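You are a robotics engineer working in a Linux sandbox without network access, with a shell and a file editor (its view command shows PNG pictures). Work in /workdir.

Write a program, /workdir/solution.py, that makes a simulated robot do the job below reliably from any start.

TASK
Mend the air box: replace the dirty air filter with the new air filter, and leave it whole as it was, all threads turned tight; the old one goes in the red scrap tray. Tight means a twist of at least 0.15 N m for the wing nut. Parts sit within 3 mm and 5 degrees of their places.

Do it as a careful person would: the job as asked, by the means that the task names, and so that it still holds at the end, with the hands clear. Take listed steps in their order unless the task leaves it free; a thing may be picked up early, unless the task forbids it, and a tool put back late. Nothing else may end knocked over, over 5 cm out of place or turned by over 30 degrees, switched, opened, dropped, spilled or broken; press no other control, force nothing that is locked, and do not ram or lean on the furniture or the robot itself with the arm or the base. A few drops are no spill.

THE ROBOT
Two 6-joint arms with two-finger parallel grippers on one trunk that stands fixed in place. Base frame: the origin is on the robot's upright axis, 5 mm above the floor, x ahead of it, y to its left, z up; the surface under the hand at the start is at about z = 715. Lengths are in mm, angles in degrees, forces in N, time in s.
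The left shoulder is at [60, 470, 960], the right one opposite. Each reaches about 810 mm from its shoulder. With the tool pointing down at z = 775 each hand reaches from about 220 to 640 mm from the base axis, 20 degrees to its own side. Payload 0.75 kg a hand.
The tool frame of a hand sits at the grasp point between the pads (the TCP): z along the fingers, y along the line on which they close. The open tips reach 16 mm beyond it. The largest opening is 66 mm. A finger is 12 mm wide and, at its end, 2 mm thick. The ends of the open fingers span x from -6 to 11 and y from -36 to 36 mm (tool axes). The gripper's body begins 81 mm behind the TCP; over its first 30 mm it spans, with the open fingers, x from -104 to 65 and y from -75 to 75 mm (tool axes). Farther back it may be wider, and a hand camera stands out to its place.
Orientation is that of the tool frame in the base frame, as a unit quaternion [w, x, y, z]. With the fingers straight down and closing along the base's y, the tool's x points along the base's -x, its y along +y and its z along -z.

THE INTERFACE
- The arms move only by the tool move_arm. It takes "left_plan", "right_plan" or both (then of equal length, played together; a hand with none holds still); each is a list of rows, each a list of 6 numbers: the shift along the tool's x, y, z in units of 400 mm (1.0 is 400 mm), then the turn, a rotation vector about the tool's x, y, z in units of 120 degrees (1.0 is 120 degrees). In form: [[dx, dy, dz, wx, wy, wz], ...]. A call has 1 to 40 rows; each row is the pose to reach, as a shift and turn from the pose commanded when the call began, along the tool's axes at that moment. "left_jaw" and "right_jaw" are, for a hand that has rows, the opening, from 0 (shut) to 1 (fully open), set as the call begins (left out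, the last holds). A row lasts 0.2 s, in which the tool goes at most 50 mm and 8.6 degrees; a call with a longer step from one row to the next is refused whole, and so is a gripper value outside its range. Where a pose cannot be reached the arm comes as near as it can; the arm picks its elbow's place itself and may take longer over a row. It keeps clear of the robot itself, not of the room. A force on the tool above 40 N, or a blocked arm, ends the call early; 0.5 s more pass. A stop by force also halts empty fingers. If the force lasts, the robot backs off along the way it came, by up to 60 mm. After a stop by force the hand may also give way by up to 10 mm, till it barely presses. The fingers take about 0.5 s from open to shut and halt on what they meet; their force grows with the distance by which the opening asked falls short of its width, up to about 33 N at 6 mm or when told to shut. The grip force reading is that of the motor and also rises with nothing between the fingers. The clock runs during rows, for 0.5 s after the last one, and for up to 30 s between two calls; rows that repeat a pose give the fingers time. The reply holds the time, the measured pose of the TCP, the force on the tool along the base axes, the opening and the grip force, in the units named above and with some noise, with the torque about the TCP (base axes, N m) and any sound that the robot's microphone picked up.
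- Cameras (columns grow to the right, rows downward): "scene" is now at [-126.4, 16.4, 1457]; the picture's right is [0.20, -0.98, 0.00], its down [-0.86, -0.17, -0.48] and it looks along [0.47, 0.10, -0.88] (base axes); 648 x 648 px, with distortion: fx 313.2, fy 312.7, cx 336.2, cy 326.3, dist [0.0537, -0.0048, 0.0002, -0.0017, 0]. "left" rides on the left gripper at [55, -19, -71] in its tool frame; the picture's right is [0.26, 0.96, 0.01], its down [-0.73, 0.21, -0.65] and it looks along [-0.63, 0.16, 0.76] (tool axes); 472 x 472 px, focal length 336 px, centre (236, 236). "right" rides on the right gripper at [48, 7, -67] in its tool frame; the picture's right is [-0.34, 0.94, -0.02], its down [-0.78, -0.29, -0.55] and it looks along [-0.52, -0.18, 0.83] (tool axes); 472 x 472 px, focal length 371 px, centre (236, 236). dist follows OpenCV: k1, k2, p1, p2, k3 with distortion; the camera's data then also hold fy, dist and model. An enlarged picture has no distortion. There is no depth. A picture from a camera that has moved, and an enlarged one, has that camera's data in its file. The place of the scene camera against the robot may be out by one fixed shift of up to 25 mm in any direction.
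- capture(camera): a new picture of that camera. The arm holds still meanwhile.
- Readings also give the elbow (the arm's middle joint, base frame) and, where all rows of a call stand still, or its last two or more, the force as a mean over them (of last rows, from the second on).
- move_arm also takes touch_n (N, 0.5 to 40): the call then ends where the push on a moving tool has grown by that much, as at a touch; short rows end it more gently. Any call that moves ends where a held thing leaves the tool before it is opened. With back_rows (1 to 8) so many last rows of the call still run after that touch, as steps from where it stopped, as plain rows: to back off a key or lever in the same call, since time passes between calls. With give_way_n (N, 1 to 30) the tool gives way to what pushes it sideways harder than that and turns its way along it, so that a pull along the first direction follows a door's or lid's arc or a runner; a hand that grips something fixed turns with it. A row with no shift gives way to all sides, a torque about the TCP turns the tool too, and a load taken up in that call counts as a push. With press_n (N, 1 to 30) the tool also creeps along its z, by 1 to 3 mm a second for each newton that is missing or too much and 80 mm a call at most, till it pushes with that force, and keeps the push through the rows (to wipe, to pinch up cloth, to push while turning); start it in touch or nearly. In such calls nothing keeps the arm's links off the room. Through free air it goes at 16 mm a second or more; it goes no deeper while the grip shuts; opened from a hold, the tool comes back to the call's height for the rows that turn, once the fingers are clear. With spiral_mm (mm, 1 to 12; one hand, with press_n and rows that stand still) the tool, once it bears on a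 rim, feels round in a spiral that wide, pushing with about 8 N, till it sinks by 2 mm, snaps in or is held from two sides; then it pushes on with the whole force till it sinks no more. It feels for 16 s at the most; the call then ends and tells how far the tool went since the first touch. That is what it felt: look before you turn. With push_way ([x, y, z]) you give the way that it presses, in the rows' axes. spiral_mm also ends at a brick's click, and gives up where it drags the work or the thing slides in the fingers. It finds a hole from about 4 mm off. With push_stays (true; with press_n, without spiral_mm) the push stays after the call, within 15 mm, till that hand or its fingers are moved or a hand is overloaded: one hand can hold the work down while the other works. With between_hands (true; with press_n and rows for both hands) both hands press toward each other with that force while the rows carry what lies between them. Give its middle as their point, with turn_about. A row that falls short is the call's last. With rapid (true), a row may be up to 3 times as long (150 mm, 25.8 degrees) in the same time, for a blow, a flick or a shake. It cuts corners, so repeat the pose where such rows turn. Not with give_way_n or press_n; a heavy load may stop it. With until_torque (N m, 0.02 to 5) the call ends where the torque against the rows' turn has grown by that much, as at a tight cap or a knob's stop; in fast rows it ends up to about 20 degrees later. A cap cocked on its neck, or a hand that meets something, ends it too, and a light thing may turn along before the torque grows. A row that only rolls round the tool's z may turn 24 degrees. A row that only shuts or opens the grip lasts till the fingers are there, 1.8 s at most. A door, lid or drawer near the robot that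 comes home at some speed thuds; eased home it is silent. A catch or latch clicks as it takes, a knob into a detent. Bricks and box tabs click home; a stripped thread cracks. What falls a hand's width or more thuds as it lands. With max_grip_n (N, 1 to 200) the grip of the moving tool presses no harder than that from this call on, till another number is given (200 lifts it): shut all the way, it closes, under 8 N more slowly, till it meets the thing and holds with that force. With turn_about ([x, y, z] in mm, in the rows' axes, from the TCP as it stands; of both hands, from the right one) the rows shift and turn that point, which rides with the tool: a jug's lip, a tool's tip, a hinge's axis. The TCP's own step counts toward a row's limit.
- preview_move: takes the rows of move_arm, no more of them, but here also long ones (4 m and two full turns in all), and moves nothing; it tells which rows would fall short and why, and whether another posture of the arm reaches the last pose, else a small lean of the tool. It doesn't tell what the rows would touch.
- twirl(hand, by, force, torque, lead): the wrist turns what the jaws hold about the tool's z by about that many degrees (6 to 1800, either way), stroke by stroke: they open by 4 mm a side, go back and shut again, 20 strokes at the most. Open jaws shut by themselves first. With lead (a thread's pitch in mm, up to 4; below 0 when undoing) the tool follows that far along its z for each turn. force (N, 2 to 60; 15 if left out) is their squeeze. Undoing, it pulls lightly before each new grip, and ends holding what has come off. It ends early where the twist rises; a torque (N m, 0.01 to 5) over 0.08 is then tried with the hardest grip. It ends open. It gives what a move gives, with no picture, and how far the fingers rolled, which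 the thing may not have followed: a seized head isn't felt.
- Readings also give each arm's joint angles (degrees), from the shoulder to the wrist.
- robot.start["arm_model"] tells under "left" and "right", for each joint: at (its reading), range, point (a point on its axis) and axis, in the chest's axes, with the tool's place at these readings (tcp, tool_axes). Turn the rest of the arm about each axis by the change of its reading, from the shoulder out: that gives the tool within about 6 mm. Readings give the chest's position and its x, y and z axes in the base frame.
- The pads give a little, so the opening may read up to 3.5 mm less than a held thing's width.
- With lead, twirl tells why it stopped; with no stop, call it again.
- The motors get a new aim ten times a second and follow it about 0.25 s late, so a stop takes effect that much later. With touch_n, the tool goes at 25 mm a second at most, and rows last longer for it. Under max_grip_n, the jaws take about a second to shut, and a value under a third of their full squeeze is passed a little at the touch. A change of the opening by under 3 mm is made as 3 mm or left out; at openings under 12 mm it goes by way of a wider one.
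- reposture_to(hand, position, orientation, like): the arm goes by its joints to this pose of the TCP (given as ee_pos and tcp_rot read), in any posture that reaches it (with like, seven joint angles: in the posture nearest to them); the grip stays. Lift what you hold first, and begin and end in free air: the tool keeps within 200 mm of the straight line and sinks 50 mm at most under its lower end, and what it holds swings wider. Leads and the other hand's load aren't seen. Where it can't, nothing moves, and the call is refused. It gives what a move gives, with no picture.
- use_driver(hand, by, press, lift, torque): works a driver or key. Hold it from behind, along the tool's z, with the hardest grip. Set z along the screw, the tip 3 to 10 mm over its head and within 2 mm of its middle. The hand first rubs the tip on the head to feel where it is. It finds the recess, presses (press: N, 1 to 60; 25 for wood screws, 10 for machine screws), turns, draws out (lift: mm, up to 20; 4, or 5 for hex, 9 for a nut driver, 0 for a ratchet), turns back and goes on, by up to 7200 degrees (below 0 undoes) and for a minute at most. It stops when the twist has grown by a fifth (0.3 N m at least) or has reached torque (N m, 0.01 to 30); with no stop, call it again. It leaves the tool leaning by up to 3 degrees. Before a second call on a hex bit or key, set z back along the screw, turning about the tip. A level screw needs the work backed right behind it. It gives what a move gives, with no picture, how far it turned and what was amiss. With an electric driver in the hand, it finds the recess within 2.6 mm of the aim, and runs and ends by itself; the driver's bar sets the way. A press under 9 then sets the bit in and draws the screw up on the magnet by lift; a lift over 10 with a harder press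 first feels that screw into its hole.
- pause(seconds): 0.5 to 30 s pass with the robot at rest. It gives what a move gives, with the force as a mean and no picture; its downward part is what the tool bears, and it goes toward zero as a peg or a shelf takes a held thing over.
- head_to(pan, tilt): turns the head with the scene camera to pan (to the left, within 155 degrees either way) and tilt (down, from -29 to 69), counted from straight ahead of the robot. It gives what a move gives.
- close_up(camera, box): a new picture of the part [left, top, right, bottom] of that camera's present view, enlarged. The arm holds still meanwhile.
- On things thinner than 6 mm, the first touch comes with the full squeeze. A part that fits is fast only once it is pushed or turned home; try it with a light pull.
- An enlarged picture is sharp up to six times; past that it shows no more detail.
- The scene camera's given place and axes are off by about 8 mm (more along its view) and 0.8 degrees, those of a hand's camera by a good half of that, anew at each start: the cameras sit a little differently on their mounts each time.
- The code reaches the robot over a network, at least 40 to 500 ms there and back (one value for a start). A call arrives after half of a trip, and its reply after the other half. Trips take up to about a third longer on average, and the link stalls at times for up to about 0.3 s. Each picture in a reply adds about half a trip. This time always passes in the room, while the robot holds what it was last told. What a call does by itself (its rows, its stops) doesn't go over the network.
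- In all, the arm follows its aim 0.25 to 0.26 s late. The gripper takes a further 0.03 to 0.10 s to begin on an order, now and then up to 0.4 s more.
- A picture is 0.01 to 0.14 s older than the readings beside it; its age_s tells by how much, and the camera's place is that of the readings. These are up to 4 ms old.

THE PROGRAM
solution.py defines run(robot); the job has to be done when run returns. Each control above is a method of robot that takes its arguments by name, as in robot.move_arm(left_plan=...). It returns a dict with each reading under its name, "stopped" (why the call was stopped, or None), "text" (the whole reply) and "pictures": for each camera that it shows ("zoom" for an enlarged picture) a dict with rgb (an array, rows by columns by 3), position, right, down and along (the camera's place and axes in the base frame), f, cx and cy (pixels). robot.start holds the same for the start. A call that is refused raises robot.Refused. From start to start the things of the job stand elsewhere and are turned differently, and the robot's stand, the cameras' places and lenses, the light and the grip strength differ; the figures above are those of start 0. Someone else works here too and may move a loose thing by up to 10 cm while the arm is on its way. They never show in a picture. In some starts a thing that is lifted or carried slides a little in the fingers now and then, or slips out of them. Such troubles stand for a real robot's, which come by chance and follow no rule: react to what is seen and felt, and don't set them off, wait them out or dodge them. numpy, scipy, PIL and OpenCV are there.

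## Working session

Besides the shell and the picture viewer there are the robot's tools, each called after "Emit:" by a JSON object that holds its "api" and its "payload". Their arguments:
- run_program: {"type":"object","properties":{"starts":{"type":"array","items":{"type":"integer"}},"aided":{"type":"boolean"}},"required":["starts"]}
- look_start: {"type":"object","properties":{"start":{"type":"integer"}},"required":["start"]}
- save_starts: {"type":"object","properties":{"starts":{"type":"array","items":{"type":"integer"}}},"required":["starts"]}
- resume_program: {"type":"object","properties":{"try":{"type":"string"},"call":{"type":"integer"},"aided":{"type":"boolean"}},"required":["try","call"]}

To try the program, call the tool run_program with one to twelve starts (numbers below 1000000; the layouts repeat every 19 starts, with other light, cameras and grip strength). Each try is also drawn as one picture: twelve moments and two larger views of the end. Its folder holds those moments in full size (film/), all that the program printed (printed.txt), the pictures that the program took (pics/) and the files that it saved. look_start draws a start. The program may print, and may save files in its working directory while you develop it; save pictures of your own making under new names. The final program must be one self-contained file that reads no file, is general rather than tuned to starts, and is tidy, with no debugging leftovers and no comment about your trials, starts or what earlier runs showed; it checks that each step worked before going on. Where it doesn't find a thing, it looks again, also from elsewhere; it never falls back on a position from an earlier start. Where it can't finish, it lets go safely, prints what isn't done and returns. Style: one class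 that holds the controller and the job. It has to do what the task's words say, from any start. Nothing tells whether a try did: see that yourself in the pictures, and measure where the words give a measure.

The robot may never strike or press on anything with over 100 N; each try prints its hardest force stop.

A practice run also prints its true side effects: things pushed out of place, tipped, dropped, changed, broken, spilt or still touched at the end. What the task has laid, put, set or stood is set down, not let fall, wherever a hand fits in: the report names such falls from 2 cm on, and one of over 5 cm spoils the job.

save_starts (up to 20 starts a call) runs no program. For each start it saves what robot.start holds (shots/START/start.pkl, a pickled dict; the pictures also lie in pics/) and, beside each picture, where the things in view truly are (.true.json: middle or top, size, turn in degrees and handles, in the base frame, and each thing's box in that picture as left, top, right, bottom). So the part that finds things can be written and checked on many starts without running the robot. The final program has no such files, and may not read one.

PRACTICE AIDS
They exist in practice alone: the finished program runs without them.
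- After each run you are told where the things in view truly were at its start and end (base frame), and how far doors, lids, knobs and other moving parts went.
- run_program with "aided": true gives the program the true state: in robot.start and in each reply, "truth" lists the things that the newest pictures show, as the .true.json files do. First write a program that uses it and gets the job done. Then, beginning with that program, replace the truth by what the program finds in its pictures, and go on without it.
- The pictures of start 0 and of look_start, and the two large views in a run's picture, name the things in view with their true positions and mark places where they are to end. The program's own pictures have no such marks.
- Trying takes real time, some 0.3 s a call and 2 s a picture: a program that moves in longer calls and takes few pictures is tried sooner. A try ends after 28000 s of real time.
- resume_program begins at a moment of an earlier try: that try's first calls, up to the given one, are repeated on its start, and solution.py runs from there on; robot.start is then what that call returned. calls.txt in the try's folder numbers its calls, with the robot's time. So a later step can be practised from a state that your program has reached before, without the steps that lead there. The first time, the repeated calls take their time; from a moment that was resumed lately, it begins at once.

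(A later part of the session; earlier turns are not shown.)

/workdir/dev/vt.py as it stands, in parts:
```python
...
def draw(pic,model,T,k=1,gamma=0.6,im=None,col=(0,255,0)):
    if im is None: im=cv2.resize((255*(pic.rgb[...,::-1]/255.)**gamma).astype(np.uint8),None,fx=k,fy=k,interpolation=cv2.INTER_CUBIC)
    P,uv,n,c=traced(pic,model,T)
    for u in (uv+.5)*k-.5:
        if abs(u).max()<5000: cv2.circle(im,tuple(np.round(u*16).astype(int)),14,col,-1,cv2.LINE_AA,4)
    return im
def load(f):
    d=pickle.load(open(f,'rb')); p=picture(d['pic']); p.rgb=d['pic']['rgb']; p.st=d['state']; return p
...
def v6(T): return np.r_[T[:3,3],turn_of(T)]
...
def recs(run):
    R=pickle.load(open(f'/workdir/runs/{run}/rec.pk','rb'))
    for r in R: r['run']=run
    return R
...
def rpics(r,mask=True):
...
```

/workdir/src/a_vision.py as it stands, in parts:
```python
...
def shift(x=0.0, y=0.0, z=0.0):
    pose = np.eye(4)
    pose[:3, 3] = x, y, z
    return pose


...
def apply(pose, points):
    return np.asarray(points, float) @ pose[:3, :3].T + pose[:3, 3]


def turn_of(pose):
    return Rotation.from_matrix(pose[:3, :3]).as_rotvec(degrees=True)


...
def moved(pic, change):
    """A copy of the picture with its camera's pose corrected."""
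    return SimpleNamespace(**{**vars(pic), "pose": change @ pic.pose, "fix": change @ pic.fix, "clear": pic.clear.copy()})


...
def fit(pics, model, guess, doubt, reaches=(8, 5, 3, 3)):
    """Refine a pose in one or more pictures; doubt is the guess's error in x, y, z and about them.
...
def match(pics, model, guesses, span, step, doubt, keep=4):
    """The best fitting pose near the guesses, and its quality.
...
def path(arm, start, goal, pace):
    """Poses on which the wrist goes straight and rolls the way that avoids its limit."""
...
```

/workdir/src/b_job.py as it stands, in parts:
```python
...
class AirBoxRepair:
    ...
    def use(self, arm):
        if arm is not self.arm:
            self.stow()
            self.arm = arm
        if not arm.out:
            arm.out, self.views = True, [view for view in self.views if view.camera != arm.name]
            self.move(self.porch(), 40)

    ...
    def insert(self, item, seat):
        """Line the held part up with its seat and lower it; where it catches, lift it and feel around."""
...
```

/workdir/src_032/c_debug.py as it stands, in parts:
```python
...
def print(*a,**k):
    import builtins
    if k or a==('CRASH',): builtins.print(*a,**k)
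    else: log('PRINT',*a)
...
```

View /workdir/pics/m.png

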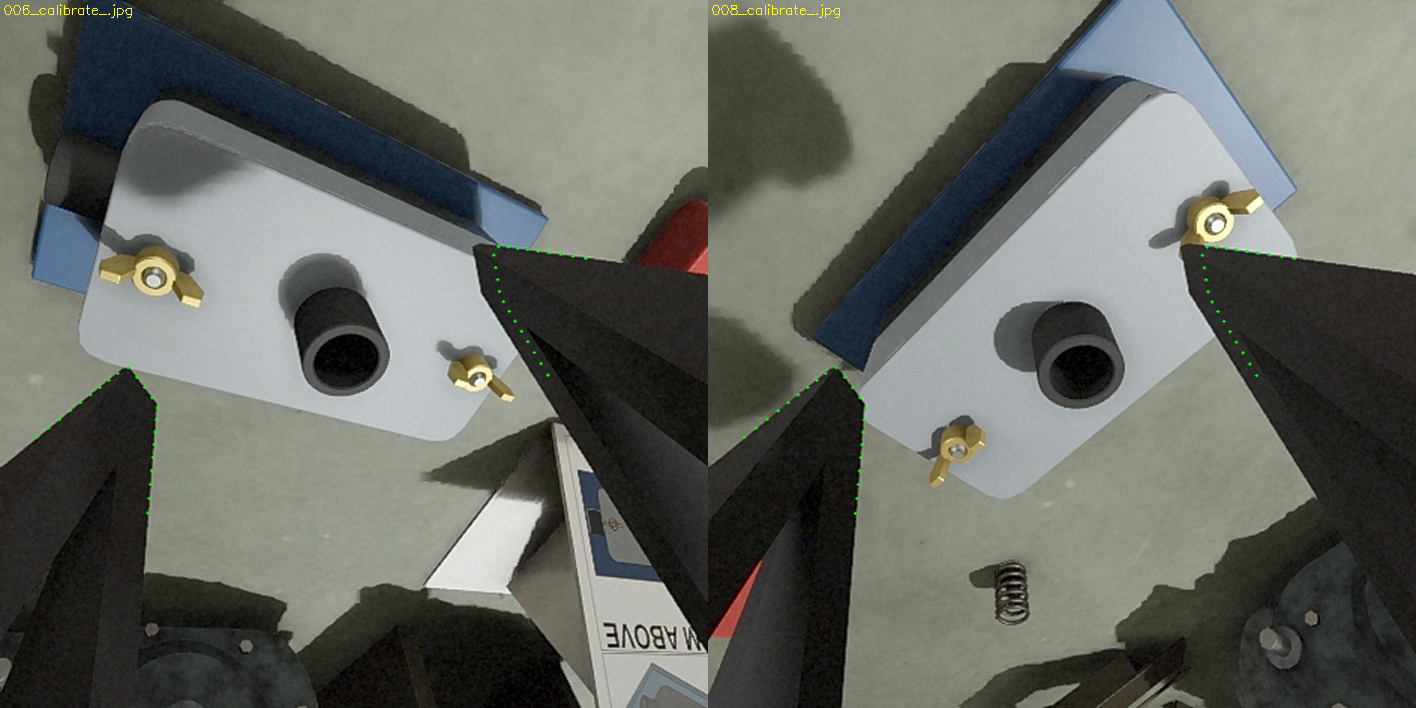

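```bash
cd /workdir && cat > dev/cal.py <<'E'
import sys; sys.path.insert(0,'/workdir/dev')
from vt import *
from multiprocessing import Pool
np.set_printoptions(precision=1)
def one(d):
    run=d.split('/')[-1]; out=[]
    for r in recs(run):
        if r['tag']!='calibrate_': continue
        p=rpics(r)[0]; tool=r['tool']; m=r['model']; p=moved(p,inv(tool)); T=inv(tool)@r['T']
        T1,q1=fit([p],m,T,[5,5,5,.005,.005,.005],(30,20,12,8,5,3,3))
        T2,q2=fit([p],m,T,[5,5,5,.005,.005,1],(30,20,12,8,5,3,3))
        if r['q']<.93 or norm((T2-T)[:3,3])>.7: out.append('%s #%d q %.2f | %.2f %s | %.2f %s %.1f'%(run,r['n'],r['q'],q1,(T1-T)[:3,3],q2,(T2-T)[:3,3],turn_of(T2)[2]))
    return out
with Pool(8) as P:
    for o in P.map(one,sorted(glob.glob('/workdir/runs/03[012]_*'))):
        for l in o: print(l)
E
python3 dev/cal.py
```

```text
030_start21 #6 q 0.58 | 0.53 [-1.4  1.5  3. ] | 0.53 [-1.3  1.6  3.1] 0.1
030_start21 #7 q 0.92 | 0.92 [0. 0. 0.] | 0.92 [ 0.1  0.1 -0. ] 0.3
030_start21 #9 q 0.79 | 0.79 [-0. -0.  0.] | 0.79 [ 0.1 -0.   0. ] -0.2
030_start21 #10 q 0.87 | 0.87 [ 0.  0. -0.] | 0.87 [ 0.  0. -0.] 0.0
030_start23 #3 q 0.92 | 0.92 [-0. -0.  0.] | 0.92 [ 0. -0. -0.] -0.1
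030_start25 #3 q 0.71 | 0.71 [-0.  0.  0.] | 0.70 [0.2 0.2 0.4] 0.6
030_start25 #4 q 0.76 | 0.76 [ 0. -0. -0.] | 0.90 [0.2 0.2 0.2] 0.5
030_start25 #5 q 0.76 | 0.75 [-0.  0.  0.] | 0.91 [0.2 0.1 0.1] 0.5
030_start25 #6 q 0.82 | 0.82 [ 0.  0. -0.] | 0.88 [ 0.   0.1 -0.7] 0.6
030_start25 #8 q 0.90 | 0.90 [-0. -0.  0.] | 0.90 [ 0.  -0.1 -0.1] -0.2
030_start27 #3 q 0.76 | 0.76 [-0.  0.  0.] | 0.80 [ 0.2 -0.1  0.1] -0.5
030_start27 #4 q 0.89 | 0.89 [-0.  0.  0.] | 0.92 [ 0.2 -0.1  0. ] -0.5
030_start27 #6 q 0.67 | 0.67 [-0.  0.  0.] | 0.68 [0.1 0.2 0.3] 0.4
030_start27 #7 q 0.93 | 0.93 [0. 0. 0.] | 0.93 [ 0.  -0.1  0.1] -0.3
030_start35 #5 q 0.77 | 0.77 [-0.  0.  0.] | 0.84 [0.3 0.2 0.3] 0.7
030_start35 #6 q 0.77 | 0.77 [-0.  0.  0.] | 0.95 [0.3 0.1 0.2] 0.7
030_start35 #7 q 0.77 | 0.77 [-0.  0.  0.] | 0.95 [0.3 0.1 0.1] 0.7
030_start35 #8 q 0.77 | 0.77 [ 0.  0. -0.] | 0.95 [0.3 0.1 0.1] 0.6
030_start37 #3 q 0.59 | 0.58 [ 0.5 -0.1 -0.9] | 0.63 [ 0.3 -0.1 -0.9] -0.4
030_start37 #4 q 0.59 | 0.59 [-0. -0.  0.] | 0.58 [ 0.  -0.  -0.1] -0.0
030_start37 #5 q 0.84 | 0.84 [-0. -0.  0.] | 0.93 [ 0.1 -0.1 -0.4] -0.3
030_start37 #6 q 0.47 | 0.47 [-0.1 -0.1  0.1] | 0.45 [-0.4 -0.3  0.5] 0.3
030_start37 #8 q 0.62 | 0.62 [-0.  0.  0.] | 0.81 [0.3 0.3 0.6] 0.9
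030_start37 #9 q 0.76 | 0.76 [ 0.  0. -0.] | 0.95 [0.3 0.2 0.5] 0.9
030_start37 #10 q 0.71 | 0.71 [ 0. -0. -0.] | 0.92 [0.4 0.2 0.2] 0.8
030_start37 #11 q 0.74 | 0.74 [-0.  0.  0.] | 0.95 [0.3 0.3 0.5] 1.0
031_start19 #3 q 0.93 | 0.93 [0. 0. 0.] | 0.93 [ 0.1  0.1 -0. ] 0.3
031_start29 #3 q 0.91 | 0.91 [ 0.  0. -0.] | 0.91 [-0.  0.  0.] 0.1
031_start29 #5 q 0.76 | 0.68 [-2.3  2.3  4.9] | 0.73 [-1.7  2.5  5.1] 1.2
031_start30 #3 q 0.68 | 0.68 [-0.  0.  0.] | 0.68 [0.  0.1 0.1] 0.2
031_start30 #4 q 0.87 | 0.87 [-0.  0.  0.] | 0.87 [ 0.  0. -0.] 0.2
031_start30 #11 q 0.70 | 0.70 [ 0. -0. -0.] | 0.68 [0.  0.1 0.1] 0.1
031_start30 #12 q 0.90 | 0.90 [ 0. -0. -0.] | 0.90 [ 0.  0. -0.] 0.2
031_start30 #19 q 0.67 | 0.67 [ 0. -0. -0.] | 0.67 [0.1 0.1 0.1] 0.2
031_start30 #20 q 0.88 | 0.88 [ 0. -0. -0.] | 0.88 [ 0.  0. -0.] 0.0
031_start30 #27 q 0.66 | 0.66 [ 0. -0. -0.] | 0.65 [0.  0.1 0.1] 0.1
031_start30 #28 q 0.88 | 0.88 [-0.  0. -0.] | 0.90 [ 0.  0. -0.] 0.1
031_start30 #35 q 0.67 | 0.67 [-0.  0.  0.] | 0.66 [0.  0.1 0.1] 0.1
031_start30 #36 q 0.90 | 0.90 [ 0. -0. -0.] | 0.90 [-0. -0.  0.] -0.0
031_start30 #43 q 0.67 | 0.67 [ 0. -0. -0.] | 0.66 [0.  0.1 0.1] 0.2
031_start30 #44 q 0.87 | 0.87 [-0.  0.  0.] | 0.87 [ 0.  0. -0.] 0.1
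031_start30 #51 q 0.71 | 0.71 [-0.  0.  0.] | 0.70 [0.  0.1 0.1] 0.1
031_start30 #52 q 0.88 | 0.88 [ 0.  0. -0.] | 0.89 [ 0.  0. -0.] 0.1
031_start30 #59 q 0.66 | 0.65 [-0.  0.  0.] | 0.64 [0.  0.1 0.2] 0.2
031_start30 #60 q 0.88 | 0.88 [ 0. -0. -0.] | 0.90 [ 0.  0. -0.] 0.1
031_start30 #67 q 0.67 | 0.67 [-0.  0.  0.] | 0.68 [0.1 0.1 0.1] 0.2
031_start30 #68 q 0.87 | 0.87 [-0.  0.  0.] | 0.87 [ 0.  0. -0.] 0.1
031_start30 #75 q 0.68 | 0.68 [-0.  0.  0.] | 0.68 [0.  0.  0.1] 0.1
031_start30 #76 q 0.87 | 0.87 [-0.  0.  0.] | 0.88 [ 0.   0.  -0.1] 0.2
031_start33 #6 q 0.74 | 0.74 [-0.  0.  0.] | 0.74 [0.  0.1 0.1] 0.2
031_start33 #7 q 0.88 | 0.88 [0. 0. 0.] | 0.89 [ 0.1  0.1 -0.4] 0.4
031_start33 #9 q 0.67 | 0.67 [ 0.  0. -0.] | 0.76 [ 0.2 -0.1  0.2] -0.5
031_start33 #10 q 0.61 | 0.64 [-0.  -0.   0.1] | 0.62 [-0.   0.   0.4] 0.3
031_start36 #3 q 0.89 | 0.89 [-0. -0.  0.] | 0.89 [ 0.  -0.1  0. ] -0.2
031_start36 #5 q 0.82 | 0.82 [-0.  0.  0.] | 0.82 [0.1 0.1 0.1] 0.3
031_start41 #4 q 0.76 | 0.76 [ 0.  0. -0.] | 0.95 [ 0.4 -0.1  0.2] -0.9
031_start41 #5 q 0.66 | 0.66 [-0. -0.  0.] | 0.80 [ 0.3 -0.1 -1.3] -0.9
031_start41 #6 q 0.80 | 0.80 [0. 0. 0.] | 0.95 [ 0.3 -0.1  0.1] -0.7
031_start41 #7 q 0.76 | 0.76 [-0. -0.  0.] | 0.85 [ 0.4 -0.1  0.2] -0.8
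031_start42 #3 q 0.78 | 0.78 [-0. -0.  0.] | 0.94 [ 0.3 -0.1  0.1] -0.6
031_start42 #4 q 0.78 | 0.78 [-0. -0.  0.] | 0.94 [ 0.2 -0.1  0.1] -0.5
031_start42 #5 q 0.78 | 0.78 [-0. -0.  0.] | 0.94 [ 0.3 -0.1  0.1] -0.6
031_start42 #6 q 0.77 | 0.77 [ 0.   0.  -0.1] | 0.74 [ 0.3 -0.  -0.1] -0.5
031_start42 #8 q 0.80 | 0.80 [-0.  0.  0.] | 0.93 [0.1 0.1 0.3] 0.5
031_start54 #5 q 0.70 | 0.70 [-0.  0.  0.] | 0.74 [0.2 0.1 0.3] 0.5
031_start54 #6 q 0.78 | 0.78 [-0.  0.  0.] | 0.95 [0.2 0.1 0.2] 0.5
031_start54 #7 q 0.78 | 0.78 [ 0. -0. -0.] | 0.95 [0.2 0.1 0.1] 0.5
031_start54 #8 q 0.78 | 0.78 [-0.  0.  0.] | 0.95 [0.2 0.1 0.3] 0.6
031_start56 #6 q 0.71 | 0.71 [ 0. -0. -0.] | 0.81 [ 0.1 -0.2 -0.9] -0.7
031_start56 #7 q 0.66 | 0.66 [-0. -0.  0.] | 0.80 [ 0.3 -0.1  0.2] -0.8
031_start56 #8 q 0.76 | 0.76 [-0.  0.  0.] | 0.77 [ 0.  -0.1 -0.6] -0.5
031_start56 #9 q 0.56 | 0.56 [-0.  -0.   0.1] | 0.59 [-0.1 -0.2  0.3] -0.1
031_start56 #11 q 0.87 | 0.87 [ 0.  0. -0.] | 0.85 [-0. -0. -0.] -0.1
032_start30 #3 q 0.77 | 0.77 [-0. -0.  0.] | 0.77 [0.1 0.  0.1] 0.2
032_start30 #6 q 0.69 | 0.65 [-1.9 -1.8  3.2] | 0.95 [-1.5 -2.2  4.1] -1.4
032_start30 #7 q 0.65 | 0.64 [-1.9 -1.8  3.4] | 0.94 [-1.5 -2.2  4.1] -1.4
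032_start30 #8 q 0.69 | 0.65 [-1.9 -1.8  3.3] | 0.95 [-1.5 -2.3  4.2] -1.5
032_start30 #9 q 0.69 | 0.59 [-2.4 -2.4  4.6] | 0.89 [-2.  -2.8  5.4] -1.5
032_start36 #3 q 0.87 | 0.87 [-0. -0.  0.] | 0.87 [ 0.  -0.1  0. ] -0.1
032_start36 #5 q 0.84 | 0.84 [ 0. -0. -0.] | 0.84 [0.1 0.1 0.1] 0.4
032_start40 #6 q 0.79 | 0.79 [-0.  0. -0.] | 0.79 [-0.2 -0.1 -0.1] -0.4
032_start40 #7 q 0.90 | 0.90 [-0.  0. -0.] | 0.90 [-0.  -0.1  0.1] -0.3
032_start40 #9 q 0.74 | 0.74 [-0. -0.  0.] | 0.75 [-0.   0.1 -0.1] 0.2
032_start40 #10 q 0.87 | 0.87 [ 0.  0. -0.] | 0.85 [ 0.   0.1 -0.1] 0.3
032_start46 #6 q 0.82 | 0.82 [-0. -0. -0.] | 0.95 [ 0.1 -0.1  0.2] -0.5
032_start46 #7 q 0.60 | 0.60 [ 0.  0. -0.] | 0.70 [ 0.2  0.  -0. ] -0.4
032_start46 #8 q 0.93 | 0.93 [-0. -0. -0.] | 0.95 [ 0.1 -0.1  0. ] -0.3
032_start46 #10 q 0.65 | 0.65 [ 0. -0. -0.] | 0.65 [0.2 0.1 0.2] 0.5
032_start46 #11 q 0.92 | 0.92 [ 0.  0. -0.] | 0.92 [ 0.  0. -0.] 0.2
032_start47 #3 q 0.94 | 0.75 [-1.5 -1.7  4.1] | 0.81 [-1.4 -1.9  4.4] -0.5
032_start48 #6 q 0.92 | 0.92 [0. 0. 0.] | 0.92 [ 0.   0.1 -0. ] 0.2
032_start48 #8 q 0.87 | 0.87 [-0.  0.  0.] | 0.87 [ 0.   0.1 -0. ] 0.1
032_start52 #4 q 0.91 | 0.91 [-0.  0.  0.] | 0.93 [ 0.  0. -0.] 0.1
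032_start52 #6 q 0.92 | 0.92 [-0. -0.  0.] | 0.91 [ 0.  -0.1 -0. ] -0.2
```

```bash
cd /workdir && cat > dev/cal.py <<'E'
import sys; sys.path.insert(0,'/workdir/dev')
from vt import *
from multiprocessing import Pool
np.set_printoptions(precision=1)
def one(d):
    run=d.split('/')[-1]; out=[]
    if run=='031_start30': return []
    for r in recs(run):
        if r['tag']!='calibrate_': continue
        p=rpics(r)[0]; tool=r['tool']; m=r['model']; lens=inv(p.pose); g=lens@tool
        T,q=match([moved(p,lens)],m,[shift(z=z)@g for z in sorted(range(-18,19,2),key=abs)],15,1,[5,5,5,.005,.005,1.5],8)
        e=inv(lens@r['T'])@T
        out.append('%.2f>%.2f %.1f r%.1f'%(r['q'],q,norm(apply(e,[0,0,10])-[0,0,10]),turn_of(T@inv(g))[2]))
    return [run[-2:]+': '+' | '.join(out)]
with Pool(8) as P:
    for o in P.map(one,sorted(glob.glob('/workdir/runs/03[012]_*'))):
        for l in o: print(l)
E
python3 dev/cal.py
cat > dev/bias.py <<'E'
import pickle,glob,numpy as np
np.set_printoptions(precision=1,suppress=True,linewidth=200)
for d in sorted(glob.glob('/workdir/runs/03[012]_*')):
    T=pickle.load(open(d+'/trace.pk','rb'))
    B=np.array([t['bias'] for t in T]); F=np.array([t['F'][2] for t in T if t['by']=='settle'])
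    print(d[-11:],'max',abs(B).max((0,1)),'p90',np.percentile(abs(B).max(1),90,axis=0),'Fz>12',(F>12).sum(),'of',len(F))
E
python3 dev/bias.py
```

```text
21: 0.58>0.70 7.8 r-1.2 | 0.92>0.92 0.1 r0.3 | 0.79>0.78 0.1 r-0.2 | 0.87>0.87 0.0 r-0.0
23: 0.92>0.92 0.0 r-0.1 | 0.95>0.95 0.0 r-0.0
24: 0.95>0.95 0.0 r0.0 | 0.95>0.95 0.3 r-0.4
25: 0.71>0.70 0.6 r0.6 | 0.76>0.90 0.3 r0.5 | 0.76>0.91 0.2 r0.5 | 0.82>0.88 0.7 r0.5 | 0.90>0.90 0.1 r-0.2
26: 0.95>0.95 0.1 r0.3 | 0.95>0.95 0.2 r0.5
27: 0.76>0.80 0.2 r-0.4 | 0.89>0.92 0.2 r-0.4 | 0.67>0.67 0.9 r1.1 | 0.93>0.93 0.1 r-0.2
28: 0.95>0.95 0.1 r-0.2 | 0.94>0.94 0.1 r0.3
32: 0.95>0.95 0.0 r0.1 | 0.95>0.95 0.0 r0.1
35: 0.95>0.95 0.3 r0.4 | 0.77>0.84 0.5 r0.6 | 0.77>0.95 0.4 r0.6 | 0.77>0.95 0.4 r0.6 | 0.77>0.95 0.3 r0.6
37: 0.59>0.67 13.5 r-0.6 | 0.59>0.59 6.0 r1.4 | 0.84>0.93 0.4 r-0.2 | 0.47>0.60 9.8 r-0.3 | 0.62>0.80 0.8 r0.8 | 0.76>0.95 0.7 r0.8 | 0.71>0.92 0.5 r0.7 | 0.74>0.95 0.7 r0.8
19: 0.93>0.93 0.1 r0.3 | 0.95>0.95 0.1 r-0.2
29: 0.91>0.91 0.0 r0.1 | 0.76>0.80 7.3 r-1.6 | 0.95>0.95 0.0 r-0.1
31: 0.95>0.92 0.1 r0.3 | 0.95>0.95 0.0 r-0.1
33: 0.74>0.74 0.2 r0.2 | 0.88>0.90 0.3 r0.3 | 0.67>0.77 0.3 r-0.4 | 0.61>0.87 12.5 r-0.6 | 0.95>0.95 0.3 r-0.3
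34: 0.95>0.95 0.1 r0.3 | 0.95>0.95 0.3 r-0.3
36: 0.89>0.89 0.1 r-0.2 | 0.82>0.82 0.1 r0.3 | 0.95>0.95 0.1 r0.3
39: 0.95>0.95 0.1 r-0.2 | 0.95>0.95 0.0 r0.1
41: 0.76>0.95 0.5 r-0.7 | 0.66>0.80 1.1 r-0.7 | 0.80>0.95 0.3 r-0.6 | 0.76>0.85 0.4 r-0.7 | 0.94>0.94 0.0 r0.1
42: 0.78>0.94 0.3 r-0.5 | 0.78>0.94 0.3 r-0.5 | 0.78>0.94 0.3 r-0.6 | 0.77>0.76 0.8 r-1.3 | 0.80>0.93 0.4 r0.5 | 0.95>0.93 0.1 r0.3
54: 0.95>0.95 0.1 r-0.4 | 0.70>0.74 0.4 r0.5 | 0.78>0.95 0.3 r0.5 | 0.78>0.95 0.2 r0.4 | 0.78>0.95 0.4 r0.5
56: 0.71>0.81 0.8 r-0.6 | 0.66>0.80 0.4 r-0.7 | 0.76>0.80 14.6 r-2.4 | 0.56>0.63 7.0 r-0.6 | 0.87>0.85 0.1 r-0.1
30: 0.77>0.77 0.2 r0.3 | 0.95>0.95 0.0 r0.2 | 0.69>0.95 5.0 r-1.2 | 0.65>0.94 5.1 r-1.2 | 0.69>0.95 5.2 r-1.3 | 0.69>0.89 6.6 r-1.3
34: 0.95>0.95 0.2 r0.5 | 0.95>0.95 0.2 r-0.3
36: 0.87>0.87 0.0 r-0.1 | 0.84>0.84 0.2 r0.3 | 0.95>0.95 0.1 r0.2
38: 0.95>0.95 0.1 r0.3 | 0.95>0.95 0.0 r0.1
40: 0.79>0.79 0.2 r-0.3 | 0.90>0.90 0.1 r-0.2 | 0.74>0.74 0.1 r0.2 | 0.87>0.87 0.1 r0.3
43: 0.95>0.93 0.2 r0.4 | 0.95>0.95 0.0 r-0.1
44: 0.93>0.93 0.0 r-0.1 | 0.95>0.95 0.1 r-0.2
45: 0.95>0.95 0.0 r0.0 | 0.95>0.95 0.0 r-0.1
46: 0.82>0.95 0.2 r-0.4 | 0.60>0.74 6.2 r-1.7 | 0.93>0.95 0.1 r-0.3 | 0.65>0.67 0.8 r0.9 | 0.92>0.92 0.0 r0.2
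47: 0.94>0.94 0.0 r0.2 | 0.95>0.95 0.4 r0.5
48: 0.92>0.92 0.1 r0.2 | 0.87>0.87 0.0 r0.1
52: 0.91>0.93 0.0 r0.1 | 0.92>0.91 0.1 r-0.2
030_start21 max [0.5 1.  0.9 0.6 0.5 0.8] p90 [0.4 0.6 0.7 0.4 0.4 0.4] Fz>12 0 of 134
030_start23 max [0.1 1.3 0.8 0.3 0.6 1.5] p90 [0.1 0.5 0.4 0.2 0.4 0.3] Fz>12 0 of 162
030_start24 max [0.2 1.2 0.7 0.3 0.6 0.8] p90 [0.1 0.4 0.4 0.2 0.4 0.3] Fz>12 0 of 201
030_start25 max [0.1 1.1 0.4 0.2 0.4 0.8] p90 [0.1 0.2 0.3 0.2 0.3 0.3] Fz>12 0 of 173
030_start26 max [0.1 1.  0.6 0.3 0.5 0.6] p90 [0.1 0.3 0.4 0.2 0.4 0.3] Fz>12 0 of 162
030_start27 max [0.4 1.1 0.6 0.4 0.4 0.6] p90 [0.2 0.5 0.3 0.2 0.3 0.4] Fz>12 0 of 120
030_start28 max [0.1 0.9 0.5 0.2 0.4 0.7] p90 [0.1 0.3 0.3 0.2 0.2 0.3] Fz>12 1 of 145
030_start32 max [0.1 1.1 0.4 0.2 0.5 0.6] p90 [0.1 0.4 0.3 0.2 0.3 0.2] Fz>12 1 of 141
030_start35 max [0.3 1.7 1.5 0.3 0.9 1. ] p90 [0.1 0.6 0.6 0.2 0.4 0.4] Fz>12 2 of 265
030_start37 max [0.2 0.9 0.8 0.3 0.5 0.6] p90 [0.1 0.3 0.3 0.2 0.3 0.3] Fz>12 0 of 199
031_start19 max [0.5 0.5 0.6 0.7 0.4 0.9] p90 [0.4 0.3 0.4 0.5 0.3 0.6] Fz>12 7 of 161
031_start29 max [0.1 0.5 0.8 0.2 0.5 1. ] p90 [0.1 0.2 0.3 0.2 0.3 0.2] Fz>12 0 of 168
031_start30 max [0. 0. 0. 0. 0. 0.] p90 [0. 0. 0. 0. 0. 0.] Fz>12 0 of 0
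031_start31 max [0.1 0.4 0.6 0.2 0.5 0.4] p90 [0.1 0.3 0.4 0.1 0.3 0.3] Fz>12 0 of 155
031_start33 max [0.5 0.7 0.7 0.4 0.5 0.8] p90 [0.5 0.5 0.5 0.2 0.4 0.5] Fz>12 0 of 149
031_start34 max [0.4 2.1 0.6 2.1 1.9 2.4] p90 [0.2 1.9 0.4 1.1 1.5 1.3] Fz>12 0 of 183
031_start36 max [0.2 0.3 0.6 0.3 0.4 0.4] p90 [0.1 0.2 0.4 0.2 0.2 0.2] Fz>12 0 of 52
031_start39 max [0.4 0.6 0.6 0.5 0.5 0.6] p90 [0.3 0.4 0.4 0.4 0.4 0.4] Fz>12 0 of 139
031_start41 max [0.2 0.5 0.4 0.3 0.4 0.9] p90 [0.2 0.3 0.3 0.2 0.3 0.3] Fz>12 0 of 161
031_start42 max [0.2 1.  0.7 0.4 0.6 0.5] p90 [0.2 0.5 0.4 0.3 0.3 0.3] Fz>12 0 of 178
031_start54 max [0.1 0.4 0.6 0.3 0.5 0.4] p90 [0.1 0.2 0.3 0.2 0.4 0.3] Fz>12 0 of 170
031_start56 max [0.2 0.4 0.7 0.3 0.6 0.5] p90 [0.1 0.3 0.5 0.3 0.5 0.4] Fz>12 0 of 154
032_start30 max [1.3 1.5 1.3 1.2 0.9 2.4] p90 [0.6 1.  0.6 0.7 0.5 1.3] Fz>12 61 of 351
032_start34 max [0.3 0.4 0.7 0.3 0.6 0.6] p90 [0.1 0.3 0.4 0.2 0.4 0.3] Fz>12 0 of 187
032_start36 max [0.2 0.3 0.5 0.3 0.4 0.4] p90 [0.1 0.2 0.4 0.3 0.3 0.2] Fz>12 0 of 139
032_start38 max [0.4 0.6 0.4 0.6 0.5 0.7] p90 [0.2 0.3 0.2 0.5 0.2 0.5] Fz>12 0 of 120
032_start40 max [0.3 0.5 0.5 0.4 0.5 0.5] p90 [0.1 0.4 0.4 0.2 0.4 0.3] Fz>12 0 of 145
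032_start43 max [0.2 0.4 0.5 0.2 0.4 1. ] p90 [0.1 0.2 0.4 0.1 0.3 0.4] Fz>12 0 of 185
032_start44 max [0.5 0.5 0.7 0.7 0.5 1. ] p90 [0.3 0.3 0.5 0.6 0.3 0.7] Fz>12 0 of 123
032_start45 max [0.1 0.6 0.7 0.5 0.5 0.6] p90 [0.1 0.2 0.4 0.2 0.3 0.2] Fz>12 0 of 158
032_start46 max [0.4 0.5 0.5 0.5 0.5 0.5] p90 [0.2 0.3 0.4 0.3 0.3 0.3] Fz>12 0 of 112
032_start47 max [0.1 0.3 0.5 0.3 0.5 0.5] p90 [0.1 0.2 0.4 0.2 0.3 0.4] Fz>12 0 of 123
032_start48 max [0.1 0.3 0.4 0.2 0.3 0.8] p90 [0.1 0.2 0.3 0.2 0.2 0.4] Fz>12 0 of 127
032_start52 max [0.1 0.8 0.5 0.5 0.5 0.9] p90 [0.1 0.5 0.3 0.2 0.4 0.4] Fz>12 0 of 161
```

```bash
cd /workdir && cat > dev/cal.py <<'E'
import sys; sys.path.insert(0,'/workdir/dev')
from vt import *
from multiprocessing import Pool
np.set_printoptions(precision=1)
def one(d):
    run=d.split('/')[-1]; out=[]; groups=[[]]
    if run=='031_start30': return []
    for r in recs(run):
        if r['tag']=='calibrate_': groups[-1].append(r)
        elif groups[-1]: groups.append([])
    for G in groups:
        if len(G)<3: continue
        ps=[rpics(r)[0] for r in G[:3]]; r=G[0]; g=inv(ps[0].pose)@r['tool']; m=r['model']; t=time.time()
        T,q=match([moved(p,inv(p.pose)) for p in ps],m,[shift(z=z)@g for z in range(-18,19,2)],15,1,[5,5,5,.005,.005,1.5],8)
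        r=max(G,key=lambda r:r['q']); e=inv(inv(r['pics'][0]['cam'])@r['T'])@T
        out.append('%.2f>%.2f %.1f r%.1f %.1fs'%(r['q'],q,norm(apply(e,[0,0,10])-[0,0,10]),turn_of(T@inv(g))[2],time.time()-t))
    return [run[-2:]+': '+' | '.join(out)]*bool(out)
with Pool(8) as P:
    for o in P.map(one,sorted(glob.glob('/workdir/runs/03[012]_*')+glob.glob('/workdir/runs/02[789]_*'))):
        for l in o: print(l)
E
python3 dev/cal.py
cat > dev/bias.py <<'E'
import pickle,glob,numpy as np
np.set_printoptions(precision=1,suppress=True,linewidth=200)
import matplotlib; matplotlib.use('Agg')
E
python3 - <<'E'
import pickle,glob,numpy as np,cv2
np.set_printoptions(precision=1,suppress=True,linewidth=200)
im=np.full((600,1200,3),255,np.uint8)
for k,by in enumerate(('lower','settle')):
    for x in range(-6,16,2): cv2.line(im,(k*600+int((x+6)*27),0),(k*600+int((x+6)*27),600),(220,220,220) if x else (0,0,0)); cv2.putText(im,str(x),(k*600+int((x+6)*27),595),0,.4,0)
    for f in range(-10,30,5): cv2.line(im,(0,450-f*15),(1200,450-f*15),(220,220,220) if f else (0,0,0)); cv2.putText(im,str(f),(0,450-f*15),0,.4,0)
    for d in sorted(glob.glob('/workdir/runs/03[012]_*')):
        for t in pickle.load(open(d+'/trace.pk','rb')):
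            if t['by']==by and -6<t['miss'][2]<16: cv2.circle(im,(k*600+int((t['miss'][2]+6)*27),int(450-t['F'][2]*15)),1,(0,0,255) if d.endswith('032_start30') else (0,160,0) if d.endswith('start19') else (255,0,0),-1)
cv2.imwrite('/workdir/pics/m.png',im)
E
```

```text
10: 0.81>0.85 3.8 r-0.7 2.4s
11: 0.95>0.84 0.0 r0.1 2.6s | 0.82>0.95 2.7 r-0.6 2.1s
14: 0.80>0.95 0.5 r0.7 2.5s
16: 0.88>0.90 0.2 r-0.5 2.6s
17: 0.85>0.97 0.7 r0.5 2.6s
18: 0.70>0.65 2.9 r-0.8 2.4s
14: 0.77>0.95 0.6 r0.8 2.5s
16: 0.83>0.90 0.4 r-0.5 2.5s
17: 0.85>0.97 0.7 r0.5 2.4s
18: 0.68>0.64 2.6 r-0.7 2.0s
25: 0.82>0.87 0.6 r0.4 2.7s
35: 0.77>0.95 0.5 r0.6 2.3s
37: 0.84>0.74 0.3 r-0.3 1.2s | 0.76>0.92 0.8 r0.8 0.6s
33: 0.95>0.89 0.3 r-0.4 2.4s
41: 0.80>0.93 0.3 r-0.7 2.0s
42: 0.78>0.98 0.3 r-0.6 1.3s
54: 0.78>0.91 0.4 r0.5 2.2s
56: 0.76>0.82 0.6 r-0.6 1.0s
30: 0.69>0.98 5.2 r-1.2 1.3s
46: 0.93>0.90 0.1 r-0.4 1.4s
```

View /workdir/pics/m.png

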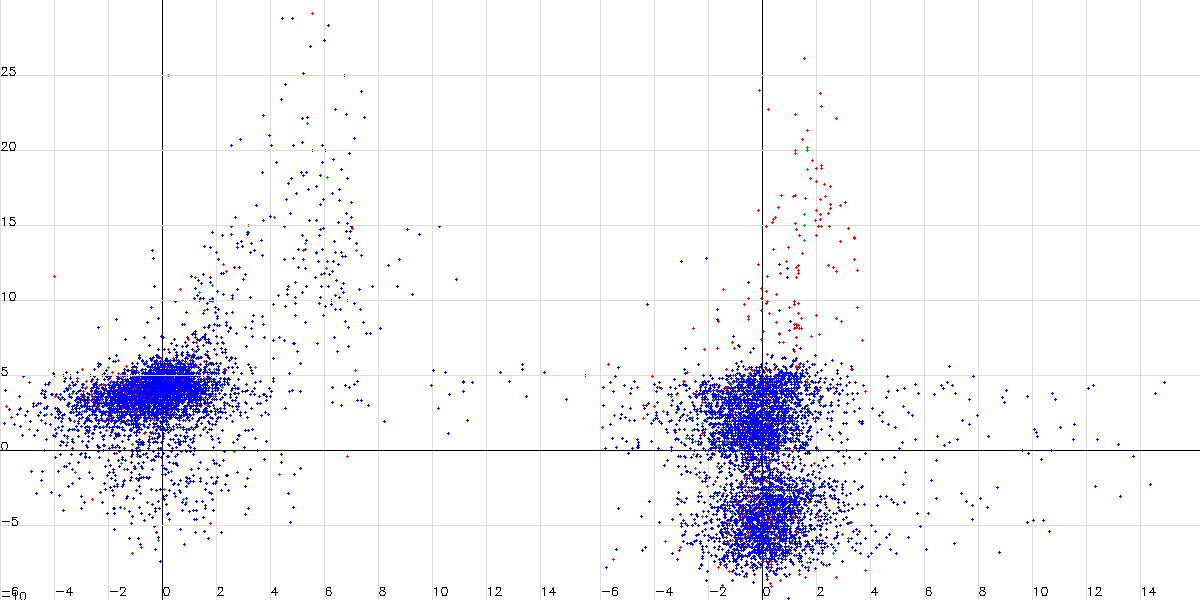

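```bash
cd /workdir && cat > dev/cal2.py <<'E'
import sys; sys.path.insert(0,'/workdir/dev')
from vt import *
rows=[]
for d in [sorted(glob.glob('/workdir/runs/02[789]_start18'))[0],sorted(glob.glob('/workdir/runs/02[789]_start10'))[0],'/workdir/runs/030_start37']:
    run=d.split('/')[-1]; groups=[[]]
    for r in recs(run):
        if r['tag']=='calibrate_': groups[-1].append(r)
        elif groups[-1]: groups.append([])
    G=[G for G in groups if len(G)>2][0]
    ps=[rpics(r)[0] for r in G[:3]]; r=G[0]; g=inv(ps[0].pose)@r['tool']; m=r['model']; ps=[moved(p,inv(p.pose)) for p in ps]
    T,q=match(ps,m,[shift(z=z)@g for z in range(-18,19,2)],15,1,[5,5,5,.005,.005,1.5],8)
    rows.append(np.hstack([draw(p,m,T) for p in ps])); print(run,q,v6(T@inv(g)))
cv2.imwrite('/workdir/pics/m.png',np.vstack(rows))
E
python3 dev/cal2.py
```

```text
027_start18 0.6480176 [-4.49  0.63 -1.23  0.   -0.   -0.78]
027_start10 0.8462852 [-0.91  1.81 -8.44 -0.    0.   -0.7 ]
030_start37 0.73967516 [-3.94  3.64 -9.02  0.   -0.   -0.3 ]
```

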